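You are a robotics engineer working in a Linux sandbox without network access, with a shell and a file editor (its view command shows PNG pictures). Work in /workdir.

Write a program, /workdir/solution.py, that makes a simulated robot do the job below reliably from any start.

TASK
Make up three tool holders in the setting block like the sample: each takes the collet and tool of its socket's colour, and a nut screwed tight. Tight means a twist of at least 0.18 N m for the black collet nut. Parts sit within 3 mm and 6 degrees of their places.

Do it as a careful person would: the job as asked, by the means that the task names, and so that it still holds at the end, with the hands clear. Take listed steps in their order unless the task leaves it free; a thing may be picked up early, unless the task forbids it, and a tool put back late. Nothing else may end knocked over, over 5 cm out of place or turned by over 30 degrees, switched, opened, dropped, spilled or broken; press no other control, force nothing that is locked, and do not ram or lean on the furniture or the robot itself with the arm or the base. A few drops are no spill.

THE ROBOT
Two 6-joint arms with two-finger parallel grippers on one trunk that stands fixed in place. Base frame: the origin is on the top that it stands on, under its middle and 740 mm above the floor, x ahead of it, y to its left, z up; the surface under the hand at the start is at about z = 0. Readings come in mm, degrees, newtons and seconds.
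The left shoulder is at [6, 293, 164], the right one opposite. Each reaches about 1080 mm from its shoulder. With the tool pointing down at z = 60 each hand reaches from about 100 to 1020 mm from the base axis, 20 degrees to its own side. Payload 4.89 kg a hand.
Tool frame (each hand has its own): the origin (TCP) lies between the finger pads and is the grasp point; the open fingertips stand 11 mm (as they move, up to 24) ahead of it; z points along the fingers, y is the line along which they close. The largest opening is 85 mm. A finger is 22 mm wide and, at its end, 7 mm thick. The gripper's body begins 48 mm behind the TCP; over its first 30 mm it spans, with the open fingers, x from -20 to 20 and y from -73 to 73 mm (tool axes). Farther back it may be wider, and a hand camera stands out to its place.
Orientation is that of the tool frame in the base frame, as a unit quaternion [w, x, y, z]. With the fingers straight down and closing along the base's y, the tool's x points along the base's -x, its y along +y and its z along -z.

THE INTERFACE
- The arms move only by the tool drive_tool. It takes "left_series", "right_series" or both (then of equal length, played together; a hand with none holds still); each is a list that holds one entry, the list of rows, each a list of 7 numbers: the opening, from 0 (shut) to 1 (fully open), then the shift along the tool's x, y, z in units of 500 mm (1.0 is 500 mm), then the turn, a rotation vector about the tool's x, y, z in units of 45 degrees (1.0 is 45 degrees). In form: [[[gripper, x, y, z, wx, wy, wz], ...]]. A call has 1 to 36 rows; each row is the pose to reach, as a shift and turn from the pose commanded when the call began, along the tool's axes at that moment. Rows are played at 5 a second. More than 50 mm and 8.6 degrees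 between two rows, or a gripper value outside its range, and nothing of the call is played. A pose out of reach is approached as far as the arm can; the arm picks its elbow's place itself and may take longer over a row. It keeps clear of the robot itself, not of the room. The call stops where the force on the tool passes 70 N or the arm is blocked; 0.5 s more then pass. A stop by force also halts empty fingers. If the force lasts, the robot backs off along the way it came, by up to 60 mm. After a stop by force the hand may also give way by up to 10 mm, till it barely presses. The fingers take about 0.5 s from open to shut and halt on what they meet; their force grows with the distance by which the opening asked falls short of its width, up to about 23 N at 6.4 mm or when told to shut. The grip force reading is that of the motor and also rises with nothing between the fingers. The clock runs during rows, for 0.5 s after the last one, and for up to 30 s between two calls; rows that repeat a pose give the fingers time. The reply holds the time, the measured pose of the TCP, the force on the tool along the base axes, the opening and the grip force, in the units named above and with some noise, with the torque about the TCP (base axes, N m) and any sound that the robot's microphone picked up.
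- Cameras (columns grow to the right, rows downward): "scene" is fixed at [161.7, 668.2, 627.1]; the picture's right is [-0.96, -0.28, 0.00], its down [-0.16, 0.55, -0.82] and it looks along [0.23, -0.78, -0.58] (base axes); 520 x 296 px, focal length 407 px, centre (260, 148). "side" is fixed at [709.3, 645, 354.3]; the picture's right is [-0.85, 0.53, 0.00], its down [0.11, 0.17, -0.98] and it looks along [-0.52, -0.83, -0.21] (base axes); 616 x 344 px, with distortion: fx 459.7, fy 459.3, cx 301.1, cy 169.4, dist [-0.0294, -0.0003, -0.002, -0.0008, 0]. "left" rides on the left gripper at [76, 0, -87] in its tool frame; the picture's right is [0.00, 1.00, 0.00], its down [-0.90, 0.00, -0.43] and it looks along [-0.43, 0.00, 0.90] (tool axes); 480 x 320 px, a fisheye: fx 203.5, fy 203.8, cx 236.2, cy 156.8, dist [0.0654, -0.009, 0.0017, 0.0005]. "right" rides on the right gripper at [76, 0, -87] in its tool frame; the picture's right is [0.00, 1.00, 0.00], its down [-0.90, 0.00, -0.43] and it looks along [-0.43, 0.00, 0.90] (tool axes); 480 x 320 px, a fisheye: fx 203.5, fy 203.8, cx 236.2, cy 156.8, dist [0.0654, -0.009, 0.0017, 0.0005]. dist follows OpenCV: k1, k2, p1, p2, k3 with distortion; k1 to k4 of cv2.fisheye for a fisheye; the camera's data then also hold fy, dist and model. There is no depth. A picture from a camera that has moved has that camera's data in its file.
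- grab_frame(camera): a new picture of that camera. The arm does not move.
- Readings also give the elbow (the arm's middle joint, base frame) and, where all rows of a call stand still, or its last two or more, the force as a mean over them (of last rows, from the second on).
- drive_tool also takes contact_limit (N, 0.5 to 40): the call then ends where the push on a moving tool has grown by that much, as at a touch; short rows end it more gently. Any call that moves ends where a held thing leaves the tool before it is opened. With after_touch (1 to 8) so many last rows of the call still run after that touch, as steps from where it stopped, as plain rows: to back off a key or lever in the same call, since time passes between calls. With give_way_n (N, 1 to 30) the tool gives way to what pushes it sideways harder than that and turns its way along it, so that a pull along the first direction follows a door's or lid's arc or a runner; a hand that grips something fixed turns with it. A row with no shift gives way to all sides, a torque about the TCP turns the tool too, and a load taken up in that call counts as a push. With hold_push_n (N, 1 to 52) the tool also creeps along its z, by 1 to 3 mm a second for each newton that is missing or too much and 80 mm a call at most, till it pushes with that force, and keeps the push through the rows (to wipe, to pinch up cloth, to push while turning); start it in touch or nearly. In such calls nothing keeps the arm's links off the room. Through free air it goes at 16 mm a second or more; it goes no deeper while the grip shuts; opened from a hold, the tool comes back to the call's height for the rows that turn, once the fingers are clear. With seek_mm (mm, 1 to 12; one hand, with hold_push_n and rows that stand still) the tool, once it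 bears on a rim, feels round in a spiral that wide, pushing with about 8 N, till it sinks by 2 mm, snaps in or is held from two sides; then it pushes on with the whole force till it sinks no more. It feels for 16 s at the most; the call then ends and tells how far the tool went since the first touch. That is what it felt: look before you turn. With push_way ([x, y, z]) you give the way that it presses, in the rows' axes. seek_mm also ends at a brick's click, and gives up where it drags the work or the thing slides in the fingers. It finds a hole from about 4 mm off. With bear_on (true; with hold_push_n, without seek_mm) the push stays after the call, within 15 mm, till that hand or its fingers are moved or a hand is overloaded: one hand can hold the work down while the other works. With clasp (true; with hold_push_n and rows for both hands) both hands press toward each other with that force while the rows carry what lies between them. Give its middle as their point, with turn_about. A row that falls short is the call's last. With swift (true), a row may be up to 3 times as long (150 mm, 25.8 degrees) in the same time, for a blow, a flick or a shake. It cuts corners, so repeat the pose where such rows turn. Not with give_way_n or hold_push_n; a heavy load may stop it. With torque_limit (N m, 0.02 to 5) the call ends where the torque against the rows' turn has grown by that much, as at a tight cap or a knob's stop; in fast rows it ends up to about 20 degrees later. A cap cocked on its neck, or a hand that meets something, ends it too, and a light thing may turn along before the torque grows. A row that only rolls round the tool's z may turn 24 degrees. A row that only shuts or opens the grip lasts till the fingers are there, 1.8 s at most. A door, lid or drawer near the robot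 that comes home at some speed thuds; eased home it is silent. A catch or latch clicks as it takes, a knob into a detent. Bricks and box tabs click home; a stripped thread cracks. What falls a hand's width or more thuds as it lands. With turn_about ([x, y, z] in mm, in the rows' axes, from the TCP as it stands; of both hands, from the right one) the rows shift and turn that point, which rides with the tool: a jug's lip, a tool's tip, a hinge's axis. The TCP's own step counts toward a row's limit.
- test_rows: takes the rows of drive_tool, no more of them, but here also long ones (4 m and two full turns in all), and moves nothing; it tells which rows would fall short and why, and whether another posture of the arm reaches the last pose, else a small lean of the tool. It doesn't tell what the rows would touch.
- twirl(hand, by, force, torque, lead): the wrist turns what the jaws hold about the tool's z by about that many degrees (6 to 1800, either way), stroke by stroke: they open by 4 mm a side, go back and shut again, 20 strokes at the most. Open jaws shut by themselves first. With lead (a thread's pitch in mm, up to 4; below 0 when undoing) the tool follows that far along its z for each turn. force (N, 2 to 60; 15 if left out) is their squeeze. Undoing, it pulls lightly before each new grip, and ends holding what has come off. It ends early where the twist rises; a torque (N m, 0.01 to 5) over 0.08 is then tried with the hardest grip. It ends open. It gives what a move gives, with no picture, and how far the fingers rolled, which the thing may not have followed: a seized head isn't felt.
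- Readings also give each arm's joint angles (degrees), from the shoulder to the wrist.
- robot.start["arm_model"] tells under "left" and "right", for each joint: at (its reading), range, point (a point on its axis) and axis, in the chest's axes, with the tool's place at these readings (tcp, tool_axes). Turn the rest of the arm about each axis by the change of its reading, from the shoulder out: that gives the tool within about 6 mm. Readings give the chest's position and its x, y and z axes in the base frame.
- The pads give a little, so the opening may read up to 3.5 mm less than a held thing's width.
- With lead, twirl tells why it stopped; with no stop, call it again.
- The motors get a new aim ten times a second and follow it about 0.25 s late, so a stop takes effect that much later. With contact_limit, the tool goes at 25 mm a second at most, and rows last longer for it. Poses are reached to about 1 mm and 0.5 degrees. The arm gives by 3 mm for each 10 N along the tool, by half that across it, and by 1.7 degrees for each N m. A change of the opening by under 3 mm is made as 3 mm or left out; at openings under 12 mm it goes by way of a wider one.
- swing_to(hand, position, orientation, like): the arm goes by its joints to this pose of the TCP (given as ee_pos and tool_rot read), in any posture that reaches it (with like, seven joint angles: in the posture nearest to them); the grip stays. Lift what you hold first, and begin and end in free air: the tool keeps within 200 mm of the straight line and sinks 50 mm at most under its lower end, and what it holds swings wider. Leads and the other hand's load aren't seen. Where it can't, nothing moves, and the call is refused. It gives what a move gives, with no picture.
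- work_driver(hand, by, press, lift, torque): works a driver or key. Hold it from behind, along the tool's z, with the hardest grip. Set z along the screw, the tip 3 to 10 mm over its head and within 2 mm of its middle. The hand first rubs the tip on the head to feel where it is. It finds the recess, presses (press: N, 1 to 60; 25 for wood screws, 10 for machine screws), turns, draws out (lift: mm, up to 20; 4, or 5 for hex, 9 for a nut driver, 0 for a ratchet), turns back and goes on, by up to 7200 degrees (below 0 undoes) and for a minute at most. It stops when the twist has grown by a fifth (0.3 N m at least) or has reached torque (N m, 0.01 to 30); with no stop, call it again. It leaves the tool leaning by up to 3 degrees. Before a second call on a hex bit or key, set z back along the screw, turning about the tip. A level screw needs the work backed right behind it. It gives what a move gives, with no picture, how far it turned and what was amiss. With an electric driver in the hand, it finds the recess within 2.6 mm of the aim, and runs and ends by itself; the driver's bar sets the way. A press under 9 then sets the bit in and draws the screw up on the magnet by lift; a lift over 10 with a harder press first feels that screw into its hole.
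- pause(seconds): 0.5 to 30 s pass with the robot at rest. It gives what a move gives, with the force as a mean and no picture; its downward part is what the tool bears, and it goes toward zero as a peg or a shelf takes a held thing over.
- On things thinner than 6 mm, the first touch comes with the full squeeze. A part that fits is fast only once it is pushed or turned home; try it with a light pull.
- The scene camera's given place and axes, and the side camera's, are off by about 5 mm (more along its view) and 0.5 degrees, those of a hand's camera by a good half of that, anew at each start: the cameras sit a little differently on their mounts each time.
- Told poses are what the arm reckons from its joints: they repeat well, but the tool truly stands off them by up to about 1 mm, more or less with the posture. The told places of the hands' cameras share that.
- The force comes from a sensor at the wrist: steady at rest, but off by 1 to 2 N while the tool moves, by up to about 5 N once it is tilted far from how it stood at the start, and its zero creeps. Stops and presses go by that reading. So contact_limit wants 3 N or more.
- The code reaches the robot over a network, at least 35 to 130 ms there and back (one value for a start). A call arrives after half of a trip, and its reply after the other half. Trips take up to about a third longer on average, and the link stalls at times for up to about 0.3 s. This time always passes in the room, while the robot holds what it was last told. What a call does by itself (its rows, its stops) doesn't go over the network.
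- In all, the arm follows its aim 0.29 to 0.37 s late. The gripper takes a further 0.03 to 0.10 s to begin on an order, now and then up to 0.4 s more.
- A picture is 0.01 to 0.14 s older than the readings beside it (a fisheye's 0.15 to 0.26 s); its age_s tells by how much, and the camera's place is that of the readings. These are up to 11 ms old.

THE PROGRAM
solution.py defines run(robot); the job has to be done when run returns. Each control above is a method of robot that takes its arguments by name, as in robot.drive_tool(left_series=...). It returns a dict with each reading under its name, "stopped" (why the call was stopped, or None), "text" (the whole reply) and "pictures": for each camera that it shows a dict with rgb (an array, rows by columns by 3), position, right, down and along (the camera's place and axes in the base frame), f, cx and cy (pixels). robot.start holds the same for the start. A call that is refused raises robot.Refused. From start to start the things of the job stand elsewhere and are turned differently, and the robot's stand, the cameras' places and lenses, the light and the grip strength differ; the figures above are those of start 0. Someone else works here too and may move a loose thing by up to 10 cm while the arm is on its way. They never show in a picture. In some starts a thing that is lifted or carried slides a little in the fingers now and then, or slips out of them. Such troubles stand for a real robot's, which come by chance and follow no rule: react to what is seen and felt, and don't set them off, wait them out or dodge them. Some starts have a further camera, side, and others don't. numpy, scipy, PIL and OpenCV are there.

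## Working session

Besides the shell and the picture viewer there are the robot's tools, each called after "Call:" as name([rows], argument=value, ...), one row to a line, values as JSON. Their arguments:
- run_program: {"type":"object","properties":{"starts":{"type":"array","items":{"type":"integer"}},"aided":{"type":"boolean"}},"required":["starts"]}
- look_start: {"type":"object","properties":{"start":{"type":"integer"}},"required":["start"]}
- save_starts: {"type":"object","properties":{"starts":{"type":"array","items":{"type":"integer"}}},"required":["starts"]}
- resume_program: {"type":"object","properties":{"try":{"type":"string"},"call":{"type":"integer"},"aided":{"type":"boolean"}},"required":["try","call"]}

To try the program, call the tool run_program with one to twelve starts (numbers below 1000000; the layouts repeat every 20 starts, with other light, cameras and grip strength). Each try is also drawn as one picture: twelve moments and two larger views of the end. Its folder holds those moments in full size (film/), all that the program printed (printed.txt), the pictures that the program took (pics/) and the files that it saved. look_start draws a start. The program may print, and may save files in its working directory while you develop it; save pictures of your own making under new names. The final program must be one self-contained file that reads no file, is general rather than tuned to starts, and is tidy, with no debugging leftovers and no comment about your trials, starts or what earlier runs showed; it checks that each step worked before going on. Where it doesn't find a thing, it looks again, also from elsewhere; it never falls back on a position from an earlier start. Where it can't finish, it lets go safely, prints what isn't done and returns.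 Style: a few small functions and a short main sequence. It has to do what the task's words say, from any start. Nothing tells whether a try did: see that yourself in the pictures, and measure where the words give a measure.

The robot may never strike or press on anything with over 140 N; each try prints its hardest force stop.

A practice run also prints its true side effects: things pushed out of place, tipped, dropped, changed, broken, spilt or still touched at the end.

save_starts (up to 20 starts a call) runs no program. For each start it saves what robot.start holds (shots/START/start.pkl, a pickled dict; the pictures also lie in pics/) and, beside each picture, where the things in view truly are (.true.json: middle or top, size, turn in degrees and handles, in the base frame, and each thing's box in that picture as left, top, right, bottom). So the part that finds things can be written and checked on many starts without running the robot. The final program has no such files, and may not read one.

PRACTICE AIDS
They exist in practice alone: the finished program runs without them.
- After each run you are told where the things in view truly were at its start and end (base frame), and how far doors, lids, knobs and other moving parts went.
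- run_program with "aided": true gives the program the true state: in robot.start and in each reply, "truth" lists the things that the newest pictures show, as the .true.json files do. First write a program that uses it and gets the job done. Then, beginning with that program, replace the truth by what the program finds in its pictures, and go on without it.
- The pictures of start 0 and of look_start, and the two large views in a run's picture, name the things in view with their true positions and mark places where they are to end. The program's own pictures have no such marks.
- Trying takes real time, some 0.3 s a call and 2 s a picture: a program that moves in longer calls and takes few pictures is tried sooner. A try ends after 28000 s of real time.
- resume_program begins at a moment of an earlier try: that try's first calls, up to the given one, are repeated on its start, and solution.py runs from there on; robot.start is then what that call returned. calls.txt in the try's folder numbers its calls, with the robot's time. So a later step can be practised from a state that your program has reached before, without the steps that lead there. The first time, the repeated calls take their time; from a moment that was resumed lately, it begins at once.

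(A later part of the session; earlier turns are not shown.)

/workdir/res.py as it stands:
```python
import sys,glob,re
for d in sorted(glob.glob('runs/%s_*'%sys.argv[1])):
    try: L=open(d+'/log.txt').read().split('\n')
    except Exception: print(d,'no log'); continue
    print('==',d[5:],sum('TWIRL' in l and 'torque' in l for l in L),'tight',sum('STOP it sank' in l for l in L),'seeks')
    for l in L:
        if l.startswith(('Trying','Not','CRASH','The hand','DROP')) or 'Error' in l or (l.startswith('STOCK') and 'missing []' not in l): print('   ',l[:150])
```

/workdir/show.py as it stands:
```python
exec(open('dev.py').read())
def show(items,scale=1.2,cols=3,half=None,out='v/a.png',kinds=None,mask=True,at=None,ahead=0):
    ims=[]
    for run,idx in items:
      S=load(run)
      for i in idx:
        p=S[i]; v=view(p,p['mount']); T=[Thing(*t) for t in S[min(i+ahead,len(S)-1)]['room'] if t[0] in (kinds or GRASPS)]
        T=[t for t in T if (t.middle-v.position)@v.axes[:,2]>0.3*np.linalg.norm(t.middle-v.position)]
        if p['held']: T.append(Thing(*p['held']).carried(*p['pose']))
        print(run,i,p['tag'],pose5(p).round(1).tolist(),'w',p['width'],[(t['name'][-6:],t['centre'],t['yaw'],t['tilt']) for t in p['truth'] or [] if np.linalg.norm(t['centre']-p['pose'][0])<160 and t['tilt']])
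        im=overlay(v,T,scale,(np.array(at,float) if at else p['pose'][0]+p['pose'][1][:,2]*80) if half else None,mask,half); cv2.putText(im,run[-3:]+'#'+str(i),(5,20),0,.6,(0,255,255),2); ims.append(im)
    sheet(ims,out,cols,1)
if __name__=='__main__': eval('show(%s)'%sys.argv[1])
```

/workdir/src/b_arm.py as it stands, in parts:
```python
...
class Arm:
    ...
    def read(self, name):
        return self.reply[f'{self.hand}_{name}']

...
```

```bash
cd /workdir; python res.py 020 | uniq -c | cut -c1-140
```

```text
      1 == 020_start240 0 tight 0 seeks
      1     DROP holder [158.4 -120.6 134.2 -75.0 -15.1]
      1     Trying again: dropped on purpose
      1     Trying again: the fingers missed the holder
     10     Trying again: there is no clear grasp of the holder
      1     Not done, as the holder could not be fitted. Still to fit or tighten: yellow collet, yellow tap, nut, holder, blue collet, blue 
      1 == 020_start242 0 tight 5 seeks
      1     DROP holder [244.9 -49.1 134.2 -30.0 38.8]
      1     Trying again: dropped on purpose
      1     DROP holder [155.1 144.4 134.2 15.0 -3.1]
      1     Trying again: dropped on purpose
      4     Trying again: there is no clear grasp of the holder
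      1     Trying again: the holder is not where it was
      1     Trying again: there is no clear way
      1     DROP collet [369.5 -255.3 102.6 -120.0 4.5]
      1     Trying again: dropped on purpose
      1     DROP collet [358.7 -103.2 145.0 -60.0 36.5]
      1     Trying again: dropped on purpose
      9     Trying again: there is no clear grasp of the collet
      1     Not done, as the collet could not be fitted. Still to fit or tighten: yellow tap, nut, blue collet, blue reamer, nut, red collet
      1 == 020_start246 0 tight 4 seeks
      1     Trying again: the held thing left the tool
      1     DROP holder [379.4 75.2 134.2 -60.0 24.2]
      1     Trying again: dropped on purpose
      1     Trying again: the held thing left the tool
      1     DROP holder [228.9 276.4 134.2 -60.0 35.2]
      1     Trying again: dropped on purpose
      5     Trying again: the fingers met something on the way to the holder
      1     Trying again: there is no clear way
      1     DROP tap [365.4 -229.7 126.5 45.0 28.4]
      1     Trying again: dropped on purpose
      1     DROP reamer [354.0 -129.8 203.5 -59.8 -4.7]
      1     Trying again: dropped on purpose
      1     DROP drill [301.1 43.1 208.7 30.0 2.8]
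      1     Trying again: dropped on purpose
      1     STOCK #123 3 views, real 4 gone [] missing [('drill', 'red')]
      1     Trying again: there is no clear way
      1 == 020_start247 0 tight 2 seeks
      1     DROP holder [233.3 242.3 134.2 -60.0 -25.9]
      1     Trying again: dropped on purpose
      5     Trying again: there is no clear grasp of the holder
      1     Trying again: the fingers missed the holder
      2     Trying again: the fingers met something on the way to the holder
      1     Not done, as the holder could not be fitted. Still to fit or tighten: yellow collet, yellow tap, nut, blue collet, blue reamer, 
      1 == 020_start249 0 tight 3 seeks
      1     DROP collet [109.0 -279.2 104.9 75.0 35.2]
      1     Trying again: dropped on purpose
      1     STOCK #21 0 views, real 0 gone [] missing [('collet', 'yellow')]
      2     Trying again: there is no clear way
      1     Trying again: the collet is not where it was
      1     Trying again: the held thing left the tool
      1     DROP collet [388.3 -56.9 91.9 34.9 -30.0]
      1     Trying again: dropped on purpose
      2     Trying again: the held thing left the tool
      1     DROP reamer [319.5 -56.4 210.3 -4.0 39.2]
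      1     Trying again: dropped on purpose
      9     Trying again: there is no clear way
      1     Not done, as the reamer could not be fitted. Still to fit or tighten: blue reamer, nut, red drill, nut
      1     The hand could not be freed: there is no clear way
      1 == 020_start251 0 tight 2 seeks
      1     Trying again: the held thing left the tool
      1     DROP holder [219.3 27.3 145.7 70.4 9.2]
      1     Trying again: dropped on purpose
      2     Trying again: there is no clear way
      1     Trying again: the held thing left the tool
      1     DROP collet [220.0 -107.6 102.6 -105.0 0.0]
      1     Trying again: dropped on purpose
      2     Trying again: there is no clear way
      1     Trying again: the collet is not where it was
      1     DROP collet [318.7 -238.2 184.0 -42.0 -15.3]
      1     Trying again: dropped on purpose
      1     DROP collet [340.0 -283.0 129.6 21.4 12.2]
      1     Trying again: dropped on purpose
      1     DROP tap [328.5 -417.7 126.5 -90.0 38.5]
      1     Trying again: dropped on purpose
      8     Trying again: the fingers met something on the way to the tap
      1     Trying again: the tap is not where it was
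      1     Not done, as the tap could not be fitted. Still to fit or tighten: yellow tap, nut, blue reamer, nut, red drill, nut
      1 == 020_start252 0 tight 2 seeks
      1     DROP holder [433.2 21.7 134.2 15.0 7.1]
      1     Trying again: dropped on purpose
      1     DROP holder [501.6 64.3 88.3 22.1 51.1]
      1     Trying again: dropped on purpose
      8     Trying again: there is no clear grasp of the holder
      1     Not done, as the holder could not be fitted. Still to fit or tighten: yellow collet, yellow tap, nut, blue collet, blue reamer, 
      1 == 020_start253 0 tight 1 seeks
      1     DROP collet [317.9 -3.7 103.9 -270.0 -31.4]
      1     Trying again: dropped on purpose
      1     Trying again: there is no clear way
      1     DROP nut [222.6 -40.6 89.8 -45.0 -29.1]
      1     Trying again: dropped on purpose
      2     Trying again: there is no clear way
      8     Trying again: the nut does not keep still
      1     Not done, as the nut could not be fitted. Still to fit or tighten: nut
      1 == 020_start255 0 tight 2 seeks
      1     DROP holder [370.9 93.5 144.8 -75.0 -30.1]
      1     Trying again: dropped on purpose
     10     Trying again: there is no clear grasp of the holder
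      1     Not done, as the holder could not be fitted. Still to fit or tighten: yellow collet, yellow tap, nut, blue collet, blue reamer, 
      1 == 020_start256 0 tight 2 seeks
      1     DROP holder [148.5 -21.6 134.2 0.0 10.8]
      1     Trying again: dropped on purpose
      1     DROP holder [395.3 71.4 134.2 -30.0 -6.9]
      1     Trying again: dropped on purpose
      1     Trying again: the held thing left the tool
      1     DROP collet [386.3 -69.8 90.8 -13.6 -45.2]
      1     Trying again: dropped on purpose
      1     Trying again: the fingers met something on the way to the collet
      1     STOCK #56 0 views, real 0 gone [] missing [('collet', 'blue')]
      1     STOCK #62 6 views, real 1 gone [] missing [('collet', 'blue')]
      1     Trying again: the arm fell short
      6     Trying again: there is no clear grasp of the collet
      1     Not done, as the collet could not be fitted. Still to fit or tighten: yellow tap, nut, blue collet, blue reamer, nut, red collet
      1 == 020_start258 0 tight 2 seeks
      1     DROP holder [267.3 -115.4 159.7 -39.7 -5.0]
      1     Trying again: dropped on purpose
      1     STOCK #15 3 views, real 2 gone ['collet/yellow [297.4 -283.5 -0.4] lean 0 hd 0'] missing [('collet', 'yellow')]
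      1     Trying again: there is no clear way
     10     Trying again: there is no clear grasp of the collet
      1     Not done, as the collet could not be fitted. Still to fit or tighten: yellow collet, yellow tap, nut, blue collet, blue reamer, 
      1 == 020_start259 0 tight 1 seeks
      1     DROP holder [222.3 -171.8 134.2 -90.0 -33.0]
      1     Trying again: dropped on purpose
      1     DROP holder [217.5 -154.9 105.3 -90.9 -45.0]
      1     Trying again: dropped on purpose
      1     DROP collet [380.0 -255.5 143.9 -54.0 -27.2]
      1     Trying again: dropped on purpose
      1     Trying again: the collet is not where it was
      1     DROP collet [412.6 -308.7 102.6 -15.0 -11.0]
      1     Trying again: dropped on purpose
      1     DROP drill [336.3 -196.8 193.5 -111.1 2.9]
      1     Trying again: dropped on purpose
      1     DROP nut [556.2 -267.3 89.8 -60.0 21.3]
      1     Trying again: dropped on purpose
      5     Trying again: the nut does not keep still
      1     Trying again: there is no clear way
      3     Trying again: the nut does not keep still
      1     Not done, as the nut could not be fitted. Still to fit or tighten: nut
```

```bash
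cd /workdir; for s in 240 247 252 255 258; do echo == $s; grep -v "Trying again: there is no clear" runs/020_start$s/log.txt | tail -n 22 | cut -c1-190 | uniq | tail -n 14; done
```

```text
== 240
   refit #20 holder [212.5 117.2 0.0] lean 0 hd 55 m 0.72 shift 0.11  [err [0.5 -0.8 -0.2] true tilt 0 yaw 57.0] real 0
   insert holder [300.0 -252.7 83.0 35.0 0.0] call 134
      in True [0.2 -0.4 0.0 0.0 0.0]
   refit #24 holder [95.8 -133.8 18.5] lean 90 hd 120 m 0.48 shift 1.52  [err [0.4 -1.0 0.4] true tilt 90 yaw 30.0] real 1
   refit #26 holder [96.2 -133.2 17.6] lean 91 hd 120 m 0.55 shift 2.06  [err [0.8 -0.4 -1.0] true tilt 90 yaw 30.0] real 0
   refit #28 holder [96.3 -132.8 17.5] lean 90 hd 121 m 0.54 shift 1.33  [err [0.3 -0.4 -0.8] true tilt 90 yaw 30.0] real 0
   refit #30 holder [96.4 -132.8 17.5] lean 91 hd 121 m 0.57 shift 0.77  [err [0.6 -0.2 -1.0] true tilt 90 yaw 30.0] real 0
   refit #32 holder [96.1 -133.1 16.7] lean 90 hd 121 m 0.52 shift 0.84  [err [0.4 -0.4 -1.3] true tilt 90 yaw 30.0] real 0
   refit #34 holder [96.4 -133.0 18.2] lean 92 hd 121 m 0.53 shift 1.49  [err [0.5 -0.6 -1.0] true tilt 90 yaw 30.0] real 0
   refit #36 holder [96.5 -133.1 17.5] lean 91 hd 121 m 0.55 shift 0.72  [err [0.8 -0.4 -1.3] true tilt 90 yaw 30.0] real 0
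   refit #38 holder [96.0 -133.9 18.4] lean 92 hd 120 m 0.56 shift 1.34  [err [0.9 -0.9 -1.0] true tilt 90 yaw 30.0] real 0
   refit #40 holder [96.2 -133.5 18.1] lean 91 hd 121 m 0.55 shift 1.52  [err [0.4 -0.9 -0.7] true tilt 90 yaw 30.0] real 0
   refit #42 holder [96.8 -133.1 18.1] lean 91 hd 121 m 0.51 shift 0.73  [err [0.8 -0.7 -0.5] true tilt 90 yaw 30.0] real 0
Not done, as the holder could not be fitted. Still to fit or tighten: yellow collet, yellow tap, nut, holder, blue collet, blue reamer, nut, holder, red collet, red drill, nut
== 247
PICK holder [298.9 -62.0 11.6] lean 0 hd -9 [298.9 -62.0 85.8 285.0 0.0] open 46 t 353.2 real 2
   refit #48 holder [299.3 -62.8 13.1] lean 0 hd -10 m 0.2 shift 1.79  [err [7.3 13.2 -13.2] true tilt 67 yaw -85.0] real 0
   refit #49 holder [300.0 -64.4 14.4] lean 0 hd -20 m 0.16 shift 2.14  [err [8.0 11.6 -11.9] true tilt 67 yaw -85.0] real 0
   STOP the force on the tool changed by as much at [299.9 -63.4 101.5 -75.2 -0.3] aim [300.0 -64.4 88.6 -75.0 0.0] F [0.1 0.2 0.6] w 46.4 t 359.6 call 354
Trying again: the fingers met something on the way to the holder
   inspect #51 False holder [298.7 -58.4 13.7] lean 0 hd -5 m 0.11  [err [6.7 16.6 -12.5] true tilt 67 yaw -86.0]
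STOCK #51 2 views, real 0 gone [] missing []
   refit #53 holder [299.4 -63.4 15.3] lean 0 hd -18 m 0.13 shift 5.28  [err [7.4 11.6 -10.9] true tilt 67 yaw -86.0] real 0
PICK holder [299.4 -63.4 15.3] lean 0 hd -18 [299.4 -63.4 89.6 285.0 0.0] open 46 t 385.4 real 2
   refit #54 holder [299.2 -63.5 15.7] lean 0 hd 45 m 0.24 shift 0.42  [err [7.2 11.5 -10.6] true tilt 67 yaw -86.0] real 0
   refit #55 holder [298.8 -63.6 16.4] lean 0 hd 45 m 0.18 shift 0.83  [err [6.8 11.4 -9.9] true tilt 67 yaw -86.0] real 0
   STOP the force on the tool changed by as much at [299.4 -63.0 100.7 -75.0 0.1] aim [298.8 -63.6 90.6 -75.0 0.0] F [0.7 0.5 0.1] w 46.4 t 391.9 call 404
Trying again: the fingers met something on the way to the holder
Not done, as the holder could not be fitted. Still to fit or tighten: yellow collet, yellow tap, nut, blue collet, blue reamer, nut, holder, red collet, red drill, nut
== 252
   refit #30 nut [445.3 125.1 0.0] lean 0 hd 0 m 0.48 shift 0.03  [err [-0.7 1.1 -0.5] true tilt 0 yaw -131.0] real 0
   STOP the force on the tool changed by as much at [450.0 150.0 29.8 -0.3 0.3] aim [450.0 150.0 25.9 0.0 0.1] F [-0.1 -0.3 0.2] w 36.7 t 279.1 call 181
   SET DOWN at [450.0 150.0 89.8 -0.3 0.3]
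STOCK #33 3 views, real 1 gone [] missing []
     new nut [450.9 151.4 -1.0] lean 0 hd 0 0.73
   refit #35 holder [390.6 40.9 6.5] lean 67 hd 103 m 0.65 shift 6.2  [err [-0.8 0.9 -0.1] true tilt 67 yaw 88.0] real 1
   refit #37 holder [390.6 39.9 7.6] lean 68 hd 102 m 0.64 shift 1.47  [err [-0.7 0.2 0.2] true tilt 67 yaw 88.0] real 0
   refit #39 holder [390.7 40.0 7.5] lean 68 hd 103 m 0.63 shift 0.46  [err [-0.9 0.2 0.2] true tilt 67 yaw 88.0] real 0
   refit #41 holder [390.9 40.3 7.1] lean 68 hd 103 m 0.63 shift 0.57  [err [-0.5 0.6 -0.0] true tilt 67 yaw 88.0] real 0
   refit #43 holder [390.3 40.2 7.7] lean 68 hd 102 m 0.63 shift 0.83  [err [-0.9 0.5 0.6] true tilt 67 yaw 88.0] real 0
   refit #45 holder [390.3 40.4 6.7] lean 67 hd 102 m 0.64 shift 0.97  [err [-0.8 0.5 -0.0] true tilt 67 yaw 88.0] real 0
   refit #47 holder [390.7 40.2 7.5] lean 68 hd 103 m 0.64 shift 0.86  [err [-0.7 0.4 0.3] true tilt 67 yaw 88.0] real 0
   refit #49 holder [391.1 40.2 7.4] lean 68 hd 103 m 0.64 shift 0.39  [err [-0.5 0.4 0.1] true tilt 67 yaw 88.0] real 0
Not done, as the holder could not be fitted. Still to fit or tighten: yellow collet, yellow tap, nut, blue collet, blue reamer, nut, holder, red collet, red drill, nut
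== 255
   STOP the force on the tool changed by as much at [298.8 -29.9 86.8 -9.5 -0.7] aim [299.9 -31.0 83.1 -9.4 -0.3] F [-1.3 -0.8 -3.9] w 27.5 t 187.8 call 128
   STOP it sank and bears again, or is held from at [297.7 -31.0 82.3 -9.6 -1.1] aim [298.8 -29.9 86.8 -9.5 -0.7] F [0.5 1.0 -2.6] w 27.5 t 193.1 call 129
      in True [-1.9 -1.5 -0.8 -0.2 -0.8]
   refit #22 holder [349.5 81.5 6.1] lean 67 hd 132 m 0.56 shift 4.29  [err [-0.2 -0.4 -0.8] true tilt 67 yaw -5.0] real 1
   refit #24 holder [349.9 82.2 6.1] lean 67 hd 133 m 0.57 shift 0.77  [err [-0.2 -0.1 -0.5] true tilt 67 yaw -5.0] real 0
   refit #26 holder [349.7 81.8 6.6] lean 67 hd 133 m 0.56 shift 0.66  [err [-0.3 -0.3 -0.3] true tilt 67 yaw -5.0] real 1
   refit #28 holder [349.5 81.9 6.3] lean 67 hd 133 m 0.58 shift 0.36  [err [-0.5 -0.2 -0.4] true tilt 67 yaw -5.0] real 0
   refit #30 holder [349.7 82.2 6.2] lean 67 hd 133 m 0.58 shift 0.39  [err [-0.3 -0.0 -0.3] true tilt 67 yaw -5.0] real 0
   refit #32 holder [349.2 81.3 6.9] lean 67 hd 132 m 0.56 shift 1.28  [err [-0.6 -0.5 0.1] true tilt 67 yaw -5.0] real 0
   refit #34 holder [349.4 81.7 6.7] lean 67 hd 133 m 0.56 shift 0.48  [err [-0.4 -0.4 0.0] true tilt 67 yaw -5.0] real 0
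   refit #36 holder [350.0 81.3 7.0] lean 68 hd 132 m 0.58 shift 1.07  [err [0.0 -0.5 -0.3] true tilt 67 yaw -5.0] real 1
   refit #38 holder [349.6 81.5 6.5] lean 67 hd 132 m 0.57 shift 0.59  [err [-0.3 -0.4 -0.4] true tilt 67 yaw -5.0] real 1
   refit #40 holder [349.7 82.4 6.2] lean 67 hd 133 m 0.57 shift 0.97  [err [-0.3 0.0 -0.2] true tilt 67 yaw -5.0] real 0
Not done, as the holder could not be fitted. Still to fit or tighten: yellow collet, yellow tap, nut, blue collet, blue reamer, nut, holder, red collet, red drill, nut
== 258
   refit #32 holder [281.8 -372.7 20.3] lean 90 hd 95 m 0.46 shift 0.64  [err [1.4 -0.1 -1.5] true tilt 90 yaw 6.0] real 1
   STOP the force on the tool changed by as much at [300.7 -449.1 42.7 -119.9 1.4] aim [300.0 -450.0 38.6 -120.0 1.2] F [-0.1 0.3 -2.8] w 27.8 t 270.4 call 223
   SET DOWN at [300.7 -449.1 102.7 -119.9 1.4]
STOCK #35 3 views, real 2 gone [] missing []
     new holder [270.5 -503.5 8.1] lean 69 hd 61 0.44
   refit #37 holder [270.1 -502.6 6.6] lean 68 hd 60 m 0.38 shift 1.72  [err [1.1 0.0 -0.6] true tilt 67 yaw 7.0] real 1
PICK holder [270.1 -502.6 6.6] lean 68 hd 60 [302.8 -445.4 44.1 240.2 -23.0] open 46 t 308.0 real 3
   refit #38 holder [270.1 -502.5 6.7] lean 68 hd 60 m 0.66 shift 0.24  [err [1.1 0.0 -0.5] true tilt 67 yaw 7.0] real 1
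   refit #39 holder [269.9 -502.0 6.1] lean 67 hd 60 m 0.75 shift 0.75  [err [1.0 0.2 -0.6] true tilt 67 yaw 7.0] real 1
   insert holder [304.7 -16.0 84.0 -64.0 44.8] call 275
   STOP the force on the tool changed by as much at [304.3 -15.3 88.4 -64.2 45.0] aim [304.0 -15.8 84.0 -64.0 44.8] F [-1.7 1.4 -2.3] w 28.1 t 330.6 call 278
   STOP it sank and bears again, or is held from at [303.9 -16.3 83.6 -64.1 44.8] aim [304.3 -15.3 88.4 -64.2 45.0] F [-1.6 0.3 -2.2] w 28.1 t 333.8 call 279
      in True [-0.8 -0.3 -0.4 -0.0 -0.0]
Not done, as the collet could not be fitted. Still to fit or tighten: yellow collet, yellow tap, nut, blue collet, blue reamer, nut, red collet, red drill, nut
```

```bash
cd /workdir; ls runs | cut -d_ -f1 | uniq -c | tr '\n' ' '; echo; for f in runs/0*/log.txt; do python - "$f" <<'E'
import sys,re
L=open(sys.argv[1]).read().split('\n')
for i,l in enumerate(L):
    if 'STOP the held thing' in l:
        p=[x for x in L[:i] if x.startswith('PICK')][-1]
        kind=p.split()[1]
        new=[x for x in L[i:i+12] if x.strip().startswith('new')]
        print(sys.argv[1][5:-8], p[5:45], '| at', re.search(r'at (\[.*?\])',l).group(1), '|', new[0].strip()[4:60] if new else '')
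E
done
```

```text
      1 002       1 004       1 005       1 006       1 007       1 008       1 009       1 010       1 011       1 012       1 013       4 014      12 015       2 016       1 017       1 018      12 019      12 020 
019_start223 nut [500.8 85.1 -0.6] lean 0 hd 0 [500.8 | at [501.3 84.7 86.8 15.1 -0.2] | nut [501.2 86.5 -1.4] lean 0 hd 0 0.71
019_start234 collet/yellow [382.6 -141.3 -0.4] lean 0 | at [383.0 -140.9 102.6 90.0 -0.0] | collet/yellow [397.2 -141.1 8.0] lean 83 hd 0 0.42
020_start246 holder [379.3 74.7 -0.7] lean 0 hd -156  | at [378.9 74.5 134.3 -75.0 0.1] | holder [379.2 75.0 0.5] lean 0 hd 30 0.72
020_start246 holder [229.7 276.8 1.3] lean 0 hd 128 [ | at [229.7 277.7 133.8 60.3 -0.1] | holder [228.9 276.3 0.0] lean 0 hd -47 0.69
020_start247 holder [144.4 431.3 3.0] lean 70 hd -57  | at [181.7 372.6 34.9 -240.0 -43.8] | 
020_start249 collet/blue [412.2 -39.0 -0.6] lean 0 hd | at [412.3 -38.7 102.0 -60.1 -0.1] | collet/blue [408.8 -42.5 8.3] lean 83 hd -145 0.42
020_start249 collet/red [440.7 -138.7 -1.4] lean 0 hd | at [439.6 -137.6 103.5 -89.7 0.4] | collet/red [436.0 -137.1 -0.9] lean 0 hd 0 0.43
020_start249 nut [374.3 -131.6 -0.9] lean 0 hd 0 [374 | at [374.1 -131.4 89.8 14.9 -0.0] | nut [371.1 -135.6 -0.8] lean 0 hd 0 0.66
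020_start251 holder [238.3 -168.0 0.2] lean 0 hd 70 [ | at [238.2 -168.0 134.2 -44.8 0.2] | holder [229.1 -172.7 7.7] lean 69 hd -148 0.43
020_start251 holder [171.0 151.5 6.2] lean 68 hd -60  | at [203.7 94.5 104.2 -59.7 22.4] | holder [174.6 152.0 8.2] lean 70 hd -67 0.42
020_start256 holder [347.0 10.3 6.1] lean 68 hd -8 [4 | at [235.2 24.7 166.9 -55.3 -38.2] | holder [300.7 59.7 7.1] lean 69 hd 42 0.45
```

```bash
cd /workdir; for f in runs/01[45678]*/printed.txt runs/019*/log.txt; do grep -H -i "left the tool\|slipped" $f | cut -c1-170; done; grep -c "left the tool" runs/01[2-9]*/calls.txt | grep -v ":0"; head -5 runs/015_start101/calls.txt
```

```text
runs/015_start129/printed.txt:TROUBLE stopped in row 4 (right hand): the held thing left the tool; the commanded pose is now the measured one [376.  49. 135.   0.   0.] 0
runs/015_start129/printed.txt:TROUBLE stopped in row 4 (right hand): the held thing left the tool; the commanded pose is now the measured one [ 440. -140.  103. -120.   -
runs/015_start130/printed.txt:TROUBLE stopped in row 4 (right hand): the held thing left the tool; the commanded pose is now the measured one [163. -66. 135.  45.  -0.] 0
runs/015_start130/printed.txt:TROUBLE stopped in row 4 (right hand): the held thing left the tool; the commanded pose is now the measured one [ 376. -212.  129.  -25.   -
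runs/015_start134/printed.txt:TROUBLE stopped in row 5 (right hand): the held thing left the tool; the commanded pose is now the measured one [240.  82. 149.  43.  -0.] 0
runs/015_start137/printed.txt:TROUBLE stopped in row 1 (right hand): the held thing left the tool; the commanded pose is now the measured one [203. -48. 135.  30.  -0.] 0
runs/015_start137/printed.txt:TROUBLE stopped in row 1 (right hand): the held thing left the tool; the commanded pose is now the measured one [ 377.   10.  116. -210.    
runs/015_start138/printed.txt:TROUBLE stopped in row 9 (right hand): the held thing left the tool; the commanded pose is now the measured one [ 300.   -7.  192. -240.    
runs/016_start203/printed.txt:Trying again: stopped in row 4 (right hand): the held thing left the tool; the commanded pose is now the measu
runs/016_start203/printed.txt:Trying again: stopped in row 4 (right hand): the held thing left the tool; the commanded pose is now the measu
runs/019_start223/log.txt:   STOP the held thing left the tool; the comman at [501.3 84.7 86.8 15.1 -0.2] aim [501.4 85.2 88.8 15.0 0.0] F [0.1 -0.7 0.4] w 0.0 t 711.3 ca
runs/019_start223/log.txt:Trying again: the held thing left the tool
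runs/019_start234/log.txt:   STOP the held thing left the tool; the comman at [383.0 -140.9 102.6 90.0 -0.0] aim [382.8 -141.2 102.6 -270.0 0.0] F [0.0 0.3 -0.2] w 0.0 t 
runs/019_start234/log.txt:Trying again: the held thing left the toolhead: cannot open 'runs/015_start101/calls.txt' for reading: No such file or directory
```

```bash
cd /workdir; cat dev.py q18.py; python show.py "[('020_start240',[41]),('020_start252',[48]),('020_start255',[39]),('020_start247',[53])],scale=1.1,cols=2"
```

```text
import sys,pickle,time,glob
exec(''.join(open(f'/workdir/src/{n}.py').read() for n in ('a_shapes','b_arm','c_sight')))
import os
if os.path.exists('/workdir/src/d_find.py'): exec(open('/workdir/src/d_find.py').read())
from data import load,RUNS
from sheet import sheet
exec('KIND='+open('/workdir/t_plan.py').read().split('KIND=')[1].split('def layout')[0])
PARK=np.array([-105.0, 870, 350, 110, 0]); BODY=np.vstack([MAST,*arm_balls('left',PARK)[:2]])
def pose5(pic):
    o,A=pic['pose']; return np.r_[o,heading(A[:,1])-90,np.degrees(np.arctan2(A[2,0],-A[2,2]))]
def view(pic,mount=np.zeros(6)):
    p=pose5(pic)
    h=placed(hand_balls(pic['width']),p); h[h[:,3]>10,3]+=5
    return View(pic,np.vstack([h,np.vstack([*arm_balls('right',p)[:2],BODY])+[0,0,0,12]]),mount)
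def true_things(pics):
    out=[]
    for pic in pics:
        for t in filter(None,map(from_truth,pic['truth'])):
            if not any(o.kind==t.kind and o.colour==t.colour and np.linalg.norm(o.middle-t.middle)<10 for o in out): out.append(t)
    return out
def true_block(S):
    s=[t for t in true_things(S[:9]) if t.kind=='sample'][0].foot-[270,0,0]
    return [Thing('socket',s+[0,72*(i-1),0],turn('z',90),c) for i,c in enumerate(COLOURS)]+[Thing('tab',s+[0,117*i,0],turn('z',90)) for i in(-1,1)]
def overlay(v,things,scale=3,crop=None,mask=False,half=45):
    im=v.picture['rgb'][...,::-1].copy()
    if mask: im[v.open==0]=im[v.open==0]//2+np.uint8([60,0,60])
    im=cv2.resize(im,None,fx=scale,fy=scale,interpolation=cv2.INTER_CUBIC)
    for t in things:
        for p in SHAPES[t.kind]:
            P=t.foot+p.corners@t.axes.T
            if ((P-v.position)@v.axes[:,2]).min()>0: cv2.polylines(im,[cv2.convexHull((((v.project(P)+.5)*scale-.5)*16).astype(np.int32))],True,(255,0,255),1,cv2.LINE_AA,4)
    if crop is not None:
        c=((v.project(crop)+.5)*scale).astype(int); h=int(half*scale); c=np.clip(c,0,np.array(im.shape[1::-1])); im=np.pad(im,((h,h),(h,h),(0,0)))[c[1]:c[1]+2*h,c[0]:c[0]+2*h]
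    return im
def surveyed(ri):
    mount,th,bench=pickle.load(open(f'/tmp/sv{ri}.pkl','rb')); room=Room(); room.bench=bench; room.things=[Thing(*t) for t in th]
    return mount,room
def gainpic(p,thing,paint,size=200):
    g=p.gain(paint)/max(p.weight.max(),1e-6)
    im=np.dstack([np.clip(-g,0,1),np.zeros_like(g),np.clip(g,0,1)])*255+np.clip(1-abs(g),0,1)[...,None]*[0,60,0]
    im=cv2.resize(im.astype(np.uint8),(size,size),interpolation=cv2.INTER_LINEAR); k=size/g.shape[0]
    for piece,o in p.outlines(thing,SHAPES[thing.kind]): cv2.polylines(im,[cv2.convexHull((((o+.5)*k-.5)*16).astype(np.int32))],True,(255,255,255),1,cv2.LINE_AA,4)
    return im
def rgbpic(v,p,thing,size=200,lines=False):
    grid=(np.indices((size,size))[::-1].transpose(1,2,0)+.5)*(2*p.centre+1)/size-.5-p.centre
    px=v.project(v.position+p.axes[:,2]+grid/p.focal@p.axes[:,:2].T).astype(np.float32)
    im=cv2.remap(v.picture['rgb'][...,::-1].copy(),px,None,cv2.INTER_CUBIC); k=size/(2*p.centre+1)
    im=(255*(im/255.)**0.7).astype(np.uint8)
    if lines:
        for piece,o in p.outlines(thing,SHAPES[thing.kind]): cv2.polylines(im,[cv2.convexHull((((o+.5)*k-.5)*16).astype(np.int32))],True,(255,0,255),1,cv2.LINE_AA,4)
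    return im
exec(open('dev.py').read()); exec(open('src/e_job.py').read())
np.set_printoptions(suppress=True,precision=1,linewidth=200)
def state(run,i):
    S=load(run); p=S[i]; room=Room(); room.bench=p['bench']; room.body=BODY; room.things=[Thing(*t) for t in p['room']]; return S,p,room
class FakeArm:
    def __init__(s,pose): s.pose=pose; s.opening=85; s.held=None
if __name__=='__main__':
  for run,i in (('019_start229',26),('019_start236',35)):
    S,p,room=state(run,i); part=min(room.all('collet'),key=lambda t:np.linalg.norm(t.foot-p['pose'][0]))
    v=view(p,p['mount']); print(refit([v],room,part),part.foot,Scorer([v],room,part).rate(part)[1:])
  start=pose5(p)
  for w in (40,85): print(w,room.clearance(start,hand_balls(w)),[len(next(room.ways(start,np.array(g,float),hand_balls(w)),[])) for g in SURVEY])
  for h in (0,25,55,100,160): 
    q=raised(start,h); inner,outer,j=arm_balls('right',q); hand=placed(hand_balls(85),q); print(h,j,ball_gap(hand,inner)-30,ball_gap(outer[9:],inner[:15])-35,ball_gap(np.vstack([hand,inner[7:],outer]),room.body)-15)
  arm=FakeArm(pose5(S[34])); target=plan(room.all('socket'))[4]
  for g,o in clear_grasps(arm,room,part,0)[::3]:
    q=g(part); t=time.time(); print(q,o,round(room.clearance(q,hand_balls(o),[part]),1),can_deliver(arm,room,part,q,target),len(next(room.ways(arm.pose,backed(q,HOVER),hand_balls(o)),[])),round(time.time()-t,1))
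020_start240 41 look_from [72.7, -114.4, 97.3, 66.9, -0.1] w 84.8 [('holder', [77.0, -101.0, 18.0], 30.0, 90)]
020_start252 48 look_from [372.7, 66.0, 101.4, 36.5, 0.5] w 85.2 [('holder', [384.0, 73.0, 21.0], 88.0, 67)]
020_start255 39 look_from [316.6, 97.5, 100.4, 43.0, 0.0] w 85.2 [('holder', [327.0, 107.0, 21.0], -5.0, 67)]
020_start247 53 look_from [294.4, -45.9, 130.5, -73.1, -0.1] w 85.2 [('holder', [292.0, -75.0, 63.0], -86.0, 67)]
```

View /workdir/v/a.png

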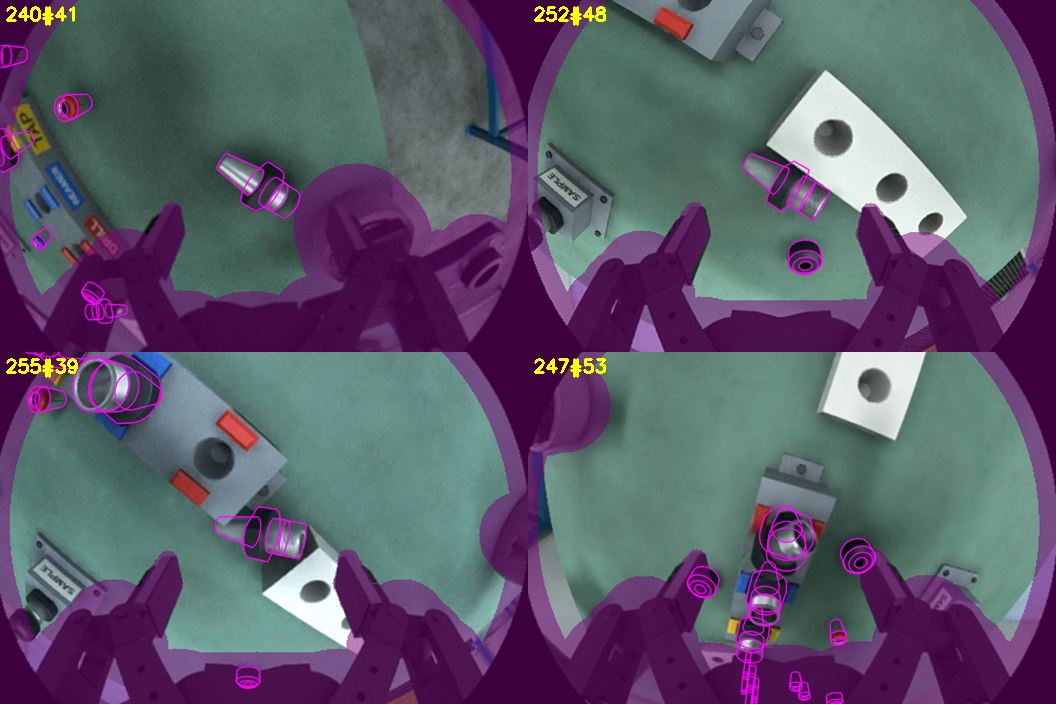

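```bash
cd /workdir; for s in 256 249 251 253; do echo == $s; awk '/DROP/{buf=""} {buf=buf"\n"$0} END{print buf}' runs/020_start$s/log.txt | cut -c1-175 | uniq | grep -v "^$" | head -n 17; done
```

```text
== 256
DROP collet [386.3 -69.8 90.8 -13.6 -45.2]
Trying again: dropped on purpose
STOCK #46 3 views, real 1 gone [] missing []
     new collet/yellow [390.8 4.6 8.0] lean 83 hd -172 0.36
   refit #48 collet/yellow [391.5 4.1 8.1] lean 83 hd -174 m 0.37 shift 0.84  [err [-0.8 0.3 0.1] true tilt 83 yaw 95.0] real 0
PICK collet/yellow [391.5 4.1 8.1] lean 83 hd -174 [357.6 0.4 31.7 6.2 -31.0] open 40 t 416.3 real 8
   refit #49 collet/yellow [391.3 4.1 8.1] lean 83 hd -174 m 0.42 shift 0.23  [err [-1.0 0.3 0.1] true tilt 83 yaw 95.0] real 0
   refit #50 collet/yellow [391.4 4.2 8.1] lean 83 hd -174 m 0.41 shift 0.21  [err [-0.9 0.5 0.1] true tilt 83 yaw 95.0] real 0
   insert collet [213.0 -165.3 102.8 315.0 52.0] call 336
   STOP the force on the tool changed by as much at [213.8 -165.5 103.9 -44.7 52.1] aim [212.6 -165.2 102.8 -45.0 52.0] F [1.9 0.7 -0.2] w 21.2 t 437.1 call 339
      in True [0.8 -0.2 1.1 -359.7 0.1]
   inspect #54 True collet/yellow [199.5 -151.8 58.6] lean 0 hd 90 m 0.44  [err [-0.5 0.2 -1.9] true tilt 0 yaw 32.0]
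PICK collet/blue [21.5 -313.2 1.2] lean 0 hd 0 [11.2 -302.9 43.8 315.0 -45.0] open 40 t 462.3 real 6
   refit #55 collet/blue [20.8 -312.3 0.0] lean 0 hd 0 m 0.6 shift 1.61  [err [-0.2 0.7 -0.5] true tilt 0 yaw -65.0] real 0
   refit #56 collet/blue [20.3 -312.1 0.0] lean 0 hd 0 m 0.56 shift 0.65  [err [-0.7 0.9 -0.5] true tilt 0 yaw -65.0] real 0
   STOP short at [7.0 -298.7 47.0 -44.9 -44.8] aim [10.0 -301.8 42.6 -45.0 -45.0] F [-0.9 -1.9 -1.3] w 40.0 t 470.6 call 368
Trying again: the fingers met something on the way to the collet
== 249
DROP reamer [319.5 -56.4 210.3 -4.0 39.2]
Trying again: dropped on purpose
   inspect #89 False reamer/blue [300.3 -29.2 60.2] lean 0 hd 90 m -0.35  [err [-161.7 50.8 95.7] true tilt 90 yaw 81.0]
STOCK #89 3 views, real 2 gone [] missing []
     new reamer/blue [501.3 -86.1 5.5] lean 90 hd 170 0.48
   refit #92 reamer/blue [502.3 -85.3 5.0] lean 90 hd 170 m 0.5 shift 1.39  [err [0.5 1.6 0.0] true tilt 90 yaw 81.0] real 0
PICK reamer/blue [502.3 -85.3 5.0] lean 90 hd 170 [443.7 -75.1 27.4 350.1 -20.0] open 28 t 744.8 real 27
   refit #93 reamer/blue [502.3 -85.5 5.0] lean 90 hd 170 m 0.54 shift 0.21  [err [0.4 1.5 0.0] true tilt 90 yaw 81.0] real 0
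   refit #94 reamer/blue [502.3 -85.4 5.0] lean 90 hd 170 m 0.48 shift 0.16  [err [0.4 1.5 0.0] true tilt 90 yaw 81.0] real 0
Trying again: there is no clear way
Not done, as the reamer could not be fitted. Still to fit or tighten: blue reamer, nut, red drill, nut
The hand could not be freed: there is no clear way
== 251
DROP tap [328.5 -417.7 126.5 -90.0 38.5]
Trying again: dropped on purpose
STOCK #108 3 views, real 1 gone [] missing []
     new tap/yellow [288.9 -317.6 3.7] lean 90 hd 14 0.71
   refit #110 tap/yellow [288.9 -317.1 4.0] lean 90 hd 14 m 0.72 shift 0.55  [err [-0.7 1.9 0.0] true tilt 90 yaw 104.0] real 0
PICK tap/yellow [288.9 -317.1 4.0] lean 90 hd 14 [350.2 -302.0 25.8 13.9 45.0] open 16 t 832.1 real 4
   refit #111 tap/yellow [289.0 -316.9 4.0] lean 90 hd 14 m 0.68 shift 0.22  [err [-0.6 2.0 0.0] true tilt 90 yaw 104.0] real 0
   refit #112 tap/yellow [289.2 -316.8 4.0] lean 90 hd 14 m 0.64 shift 0.27  [err [-0.4 2.1 0.0] true tilt 90 yaw 104.0] real 0
   STOP the force on the tool changed by as much at [353.6 -301.3 27.3 13.7 45.1] aim [350.4 -301.8 25.8 13.8 45.0] F [-1.3 -1.6 -0.2] w 16.0 t 839.2 call 755
Trying again: the fingers met something on the way to the tap
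   inspect #115 False tap/yellow [300.2 -251.0 96.7] lean 0 hd -90 m 0.06  [err [-25.8 59.0 130.2] true tilt 90 yaw 104.0]
STOCK #115 3 views, real 1 gone ['tap/yellow [300.2 -251.0 96.7] lean 0 hd -90'] missing []
     new tap/yellow [288.6 -317.1 3.4] lean 90 hd 14 0.73
   refit #117 tap/yellow [288.9 -317.3 4.0] lean 90 hd 14 m 0.71 shift 0.85  [err [-0.7 1.7 0.0] true tilt 90 yaw 104.0] real 0
PICK tap/yellow [288.9 -317.3 4.0] lean 90 hd 14 [350.2 -302.2 25.8 13.8 45.0] open 16 t 872.6 real 5
   refit #118 tap/yellow [289.0 -317.0 4.0] lean 90 hd 14 m 0.65 shift 0.24  [err [-0.6 1.9 0.0] true tilt 90 yaw 104.0] real 0
   refit #119 tap/yellow [289.2 -317.2 4.0] lean 90 hd 14 m 0.64 shift 0.29  [err [-0.4 1.9 0.0] true tilt 90 yaw 104.0] real 0
== 253
DROP nut [222.6 -40.6 89.8 -45.0 -29.1]
Trying again: dropped on purpose
STOCK #56 3 views, real 1 gone [] missing []
     new nut [203.5 -131.7 18.7] lean 90 hd -55 0.62
PICK nut [161.0 118.8 0.4] lean 0 hd 0 [161.0 118.8 30.3 300.0 0.0] open 56 t 467.4 real 3
   refit #57 nut [161.0 119.8 0.0] lean 0 hd 0 m 0.63 shift 1.1  [err [-1.0 -0.2 -0.5] true tilt 0 yaw -147.0] real 0
   refit #58 nut [161.0 119.9 0.0] lean 0 hd 0 m 0.45 shift 0.05  [err [-1.0 -0.1 -0.5] true tilt 0 yaw -147.0] real 0
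   insert nut [299.0 -130.6 108.2 270.0 0.4] call 383
   STOP the force on the tool changed by as much at [299.3 -129.9 108.6 -90.2 0.5] aim [299.2 -129.8 108.2 -90.0 0.4] F [-0.4 0.3 0.0] w 37.4 t 489.0 call 387
      in True [0.3 0.7 0.4 -360.2 0.1]
PICK drill/red [312.9 -435.1 2.8] lean 0 hd 0 [312.9 -435.1 65.2 210.0 0.0] open 30 t 495.4 real 3
   refit #60 drill/red [313.3 -435.0 4.0] lean 0 hd 0 m 0.6 shift 1.33  [err [0.3 -0.0 -0.5] true tilt 0 yaw -105.0] real 0
   refit #61 drill/red [313.7 -434.9 4.0] lean 0 hd 0 m 0.46 shift 0.41  [err [0.7 0.1 -0.5] true tilt 0 yaw -105.0] real 0
   insert drill [298.9 -59.2 123.3 285.0 0.1] call 404
      in True [-1.3 0.5 0.0 -360.0 0.0]
   refit #64 nut [203.9 -131.3 18.2] lean 90 hd -59 m 0.5 shift 1.2  [err [-0.2 -2.2 0.2] true tilt 92 yaw -138.0] real 0
PICK nut [203.9 -131.3 18.2] lean 90 hd -59 [209.2 -140.3 36.4 -59.4 -20.0] open 56 t 533.9 real 2
```

```bash
cd /workdir; grep -n "" runs/020_start256/log.txt | sed -n '/fingers met/,$p' | cut -c1-200 | head -30; echo; tail -n 22 runs/020_start253/log.txt | cut -c1-150; grep -n "refit.*nut\|PICK nut" runs/020_start259/log.txt | tail -n 42 | head -12 | cut -c1-150; python show.py "[('020_start253',[63,64,65,66]),('020_start251',[112])],scale=3,half=55,cols=3,mask=False"
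```

```text
79:Trying again: the fingers met something on the way to the collet
80:STOCK #56 0 views, real 0 gone [] missing [('collet', 'blue')]
81:STOCK #62 6 views, real 1 gone [] missing [('collet', 'blue')]
82:   STOP short at [305.1 -560.6 262.5 -29.7 15.0] aim [300.0 -560.0 260.0 -30.0 15.0] F [1.1 0.9 -0.1] w 85.2 t 504.1 call 397
83:Trying again: the arm fell short
84:STOCK #65 3 views, real 1 gone ['reamer/blue [294.9 -351.1 -0.3] lean 0 hd 0'] missing []
85:     new reamer/blue [294.0 -345.9 3.5] lean 0 hd 0 0.46
86:     new collet/blue [300.4 -311.1 7.2] lean 83 hd -146 0.18
87:PICK drill/red [267.2 -304.8 3.6] lean 0 hd 0 [267.2 -304.8 66.0 210.0 0.0] open 30 t 524.4 real 4
88:   refit #66 drill/red [268.8 -303.8 4.0] lean 0 hd 0 m 0.4 shift 1.95  [err [0.8 1.2 -0.5] true tilt 0 yaw -57.0] real 0
89:   refit #67 drill/red [267.9 -303.5 4.0] lean 0 hd 0 m 0.41 shift 0.93  [err [-0.1 1.5 -0.5] true tilt 0 yaw -57.0] real 0
90:   STOP the force on the tool changed by as much at [400.3 -300.3 47.1 -120.1 -45.1] aim [400.0 -300.0 44.3 -120.0 -45.0] F [1.6 0.1 -1.0] w 12.0 t 541.5 call 424
91:   SET DOWN at [400.3 -300.3 107.1 -120.1 -45.1]
92:STOCK #69 2 views, real 1 gone [] missing []
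93:     new drill/red [371.4 -348.1 4.6] lean 90 hd 62 0.43
94:PICK reamer/blue [294.0 -345.9 3.5] lean 0 hd 0 [294.0 -345.9 65.9 240.0 0.0] open 28 t 561.9 real 3
95:   refit #70 reamer/blue [294.5 -346.2 4.0] lean 0 hd 0 m 0.41 shift 0.76  [err [-0.5 0.8 -0.5] true tilt 0 yaw -57.0] real 0
96:   refit #71 reamer/blue [294.0 -346.3 4.0] lean 0 hd 0 m 0.41 shift 0.45  [err [-1.0 0.7 -0.5] true tilt 0 yaw -57.0] real 0
97:   STOP the force on the tool changed by as much at [350.1 -449.5 46.5 -120.1 44.9] aim [350.0 -450.0 43.7 -120.0 45.0] F [-0.6 -1.3 -1.3] w 10.0 t 578.8 call 461
98:   SET DOWN at [350.1 -449.5 106.5 -120.1 44.9]
99:STOCK #74 3 views, real 1 gone [] missing []
100:     new reamer/blue [374.9 -403.3 5.5] lean 90 hd -120 0.58
101:   refit #76 collet/blue [297.5 -305.7 12.1] lean 83 hd -139 m 0.13 shift 7.78  [err [264.2 -3.5 -2.9] true tilt 0 yaw -65.0] real 0
102:Trying again: there is no clear grasp of the collet
103:   refit #78 collet/blue [297.9 -306.3 12.1] lean 83 hd -144 m 0.13 shift 2.34  [err [263.6 -3.0 -2.9] true tilt 0 yaw -65.0] real 0
104:Trying again: there is no clear grasp of the collet
105:   refit #80 collet/blue [297.9 -306.2 12.1] lean 83 hd -145 m 0.13 shift 0.37  [err [263.5 -2.7 -2.9] true tilt 0 yaw -65.0] real 0
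106:Trying again: there is no clear grasp of the collet
107:   refit #82 collet/blue [298.2 -306.3 12.1] lean 83 hd -148 m 0.13 shift 1.66  [err [263.3 -2.0 -2.9] true tilt 0 yaw -65.0] real 0
108:Trying again: there is no clear grasp of the collet

Trying again: the nut does not keep still
   refit #117 nut [211.7 28.9 18.2] lean 90 hd 121 m 0.43 shift 0.28  [err [-1.1 -1.2 0.2] true tilt 90 yaw -149.0] real 0
PICK nut [211.7 28.9 18.2] lean 90 hd 121 [196.1 55.3 31.9 300.6 -45.0] open 56 t 821.7 real 3
   refit #118 nut [201.0 46.6 18.2] lean 90 hd -58 m 0.33 shift 25.26  [err [0.0 -3.1 0.2] true tilt 90 yaw -149.0] real 0
PICK nut [201.0 46.6 18.2] lean 90 hd -58 [209.9 32.2 37.5 -58.1 0.0] open 56 t 825.7 real 3
   refit #119 nut [211.7 29.0 18.2] lean 90 hd 121 m 0.61 shift 25.33  [err [-1.2 -1.2 0.2] true tilt 90 yaw -149.0] real 0
PICK nut [211.7 29.0 18.2] lean 90 hd 121 [195.9 55.3 31.9 301.0 -45.0] open 56 t 829.3 real 2
   refit #120 nut [200.8 46.5 18.2] lean 90 hd -57 m 0.35 shift 25.32  [err [-0.0 -3.2 0.2] true tilt 90 yaw -149.0] real 0
PICK nut [200.8 46.5 18.2] lean 90 hd -57 [209.9 32.2 37.5 -57.4 0.0] open 56 t 833.1 real 4
   refit #121 nut [211.6 29.0 18.2] lean 90 hd 121 m 0.62 shift 25.39  [err [-1.4 -1.2 0.2] true tilt 90 yaw -149.0] real 0
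Trying again: the nut does not keep still
   refit #123 nut [211.8 28.7 18.2] lean 90 hd 121 m 0.44 shift 0.34  [err [-1.1 -1.4 0.2] true tilt 90 yaw -149.0] real 0
PICK nut [211.8 28.7 18.2] lean 90 hd 121 [197.0 53.3 33.7 301.0 -52.0] open 56 t 850.2 real 2
   refit #124 nut [200.9 46.4 18.2] lean 90 hd -58 m 0.24 shift 25.24  [err [-0.0 -3.4 0.2] true tilt 90 yaw -149.0] real 0
PICK nut [200.9 46.4 18.2] lean 90 hd -58 [213.4 26.4 36.4 -57.8 20.0] open 56 t 855.3 real 8
   refit #125 nut [211.8 28.4 18.2] lean 90 hd 121 m 0.73 shift 25.0  [err [-1.2 -1.8 0.2] true tilt 90 yaw -149.0] real 0
PICK nut [211.8 28.4 18.2] lean 90 hd 121 [196.9 52.9 33.7 301.3 -52.0] open 56 t 859.7 real 4
   refit #126 nut [201.2 46.6 18.2] lean 90 hd -59 m 0.23 shift 24.94  [err [0.1 -3.2 0.2] true tilt 90 yaw -149.0] real 0
PICK nut [201.2 46.6 18.2] lean 90 hd -59 [210.0 32.1 37.5 121.2 -0.0] open 56 t 867.6 real 5
   refit #127 nut [211.7 28.6 18.2] lean 90 hd 121 m 0.62 shift 25.11  [err [-1.2 -1.5 0.2] true tilt 90 yaw -149.0] real 0
Trying again: the nut does not keep still
Not done, as the nut could not be fitted. Still to fit or tighten: nut
176:   refit #120 nut [492.9 -84.2 18.2] lean 90 hd -144 m 0.38 shift 0.38  [err [0.7 -0.0 0.2] true tilt 92 yaw -53.0] real 0
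177:   refit #121 nut [476.1 -95.8 18.2] lean 90 hd 33 m 0.43 shift 25.57  [err [2.7 1.5 0.2] true tilt 92 yaw -53.0] real 0
178:PICK nut [476.1 -95.8 18.2] lean 90 hd 33 [490.3 -86.5 37.5 33.1 0.0] open 56 t 869.0 real 2
179:   refit #122 nut [492.6 -84.0 18.2] lean 90 hd -143 m 0.53 shift 25.67  [err [0.5 0.0 0.2] true tilt 92 yaw -53.0] real 0
180:PICK nut [492.6 -84.0 18.2] lean 90 hd -143 [473.8 -98.3 36.4 37.2 -20.0] open 56 t 872.1 real 2
181:   refit #123 nut [492.8 -84.1 18.2] lean 90 hd -144 m 0.39 shift 0.19  [err [0.6 0.1 0.2] true tilt 92 yaw -53.0] real 0
182:   refit #124 nut [476.0 -95.8 18.2] lean 90 hd 33 m 0.43 shift 25.51  [err [2.6 1.5 0.2] true tilt 92 yaw -53.0] real 0
183:PICK nut [476.0 -95.8 18.2] lean 90 hd 33 [490.2 -86.4 37.5 33.3 0.0] open 56 t 877.9 real 2
184:   refit #125 nut [492.7 -84.1 18.2] lean 90 hd -143 m 0.55 shift 25.59  [err [0.5 0.0 0.2] true tilt 92 yaw -53.0] real 0
186:   refit #128 nut [492.6 -84.1 18.2] lean 90 hd -143 m 0.65 shift 0.16  [err [0.4 0.1 0.2] true tilt 92 yaw -53.0] real 0
187:PICK nut [492.6 -84.1 18.2] lean 90 hd -143 [479.0 -94.2 37.5 36.5 -0.0] open 56 t 900.4 real 3
188:   refit #129 nut [492.7 -84.0 18.2] lean 90 hd -143 m 0.53 shift 0.1  [err [0.5 0.2 0.2] true tilt 92 yaw -53.0] real 0
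020_start253 63 look_from [200.1, -149.7, 99.0, 41.6, -0.0] w 85.0 [('et nut', [210.0, -139.0, 18.0], -138.0, 92)]
020_start253 64 look_from [204.8, -128.8, 98.8, -68.2, -0.3] w 85.0 [('et nut', [210.0, -139.0, 18.0], -138.0, 92)]
020_start253 65 approach [189.7, -106.3, 145.1, -59.2, -19.7] w 56.6 [('et nut', [210.0, -139.0, 18.0], -138.0, 92)]
020_start253 66 approach [199.6, -124.9, 87.3, -58.8, -20.3] w 56.6 [('et nut', [210.0, -139.0, 18.0], -138.0, 92)]
020_start251 112 approach [388.0, -292.6, 65.0, 13.7, 45.1] w 16.0 [('ed tap', [326.0, -310.0, 4.0], 104.0, 90)]
```

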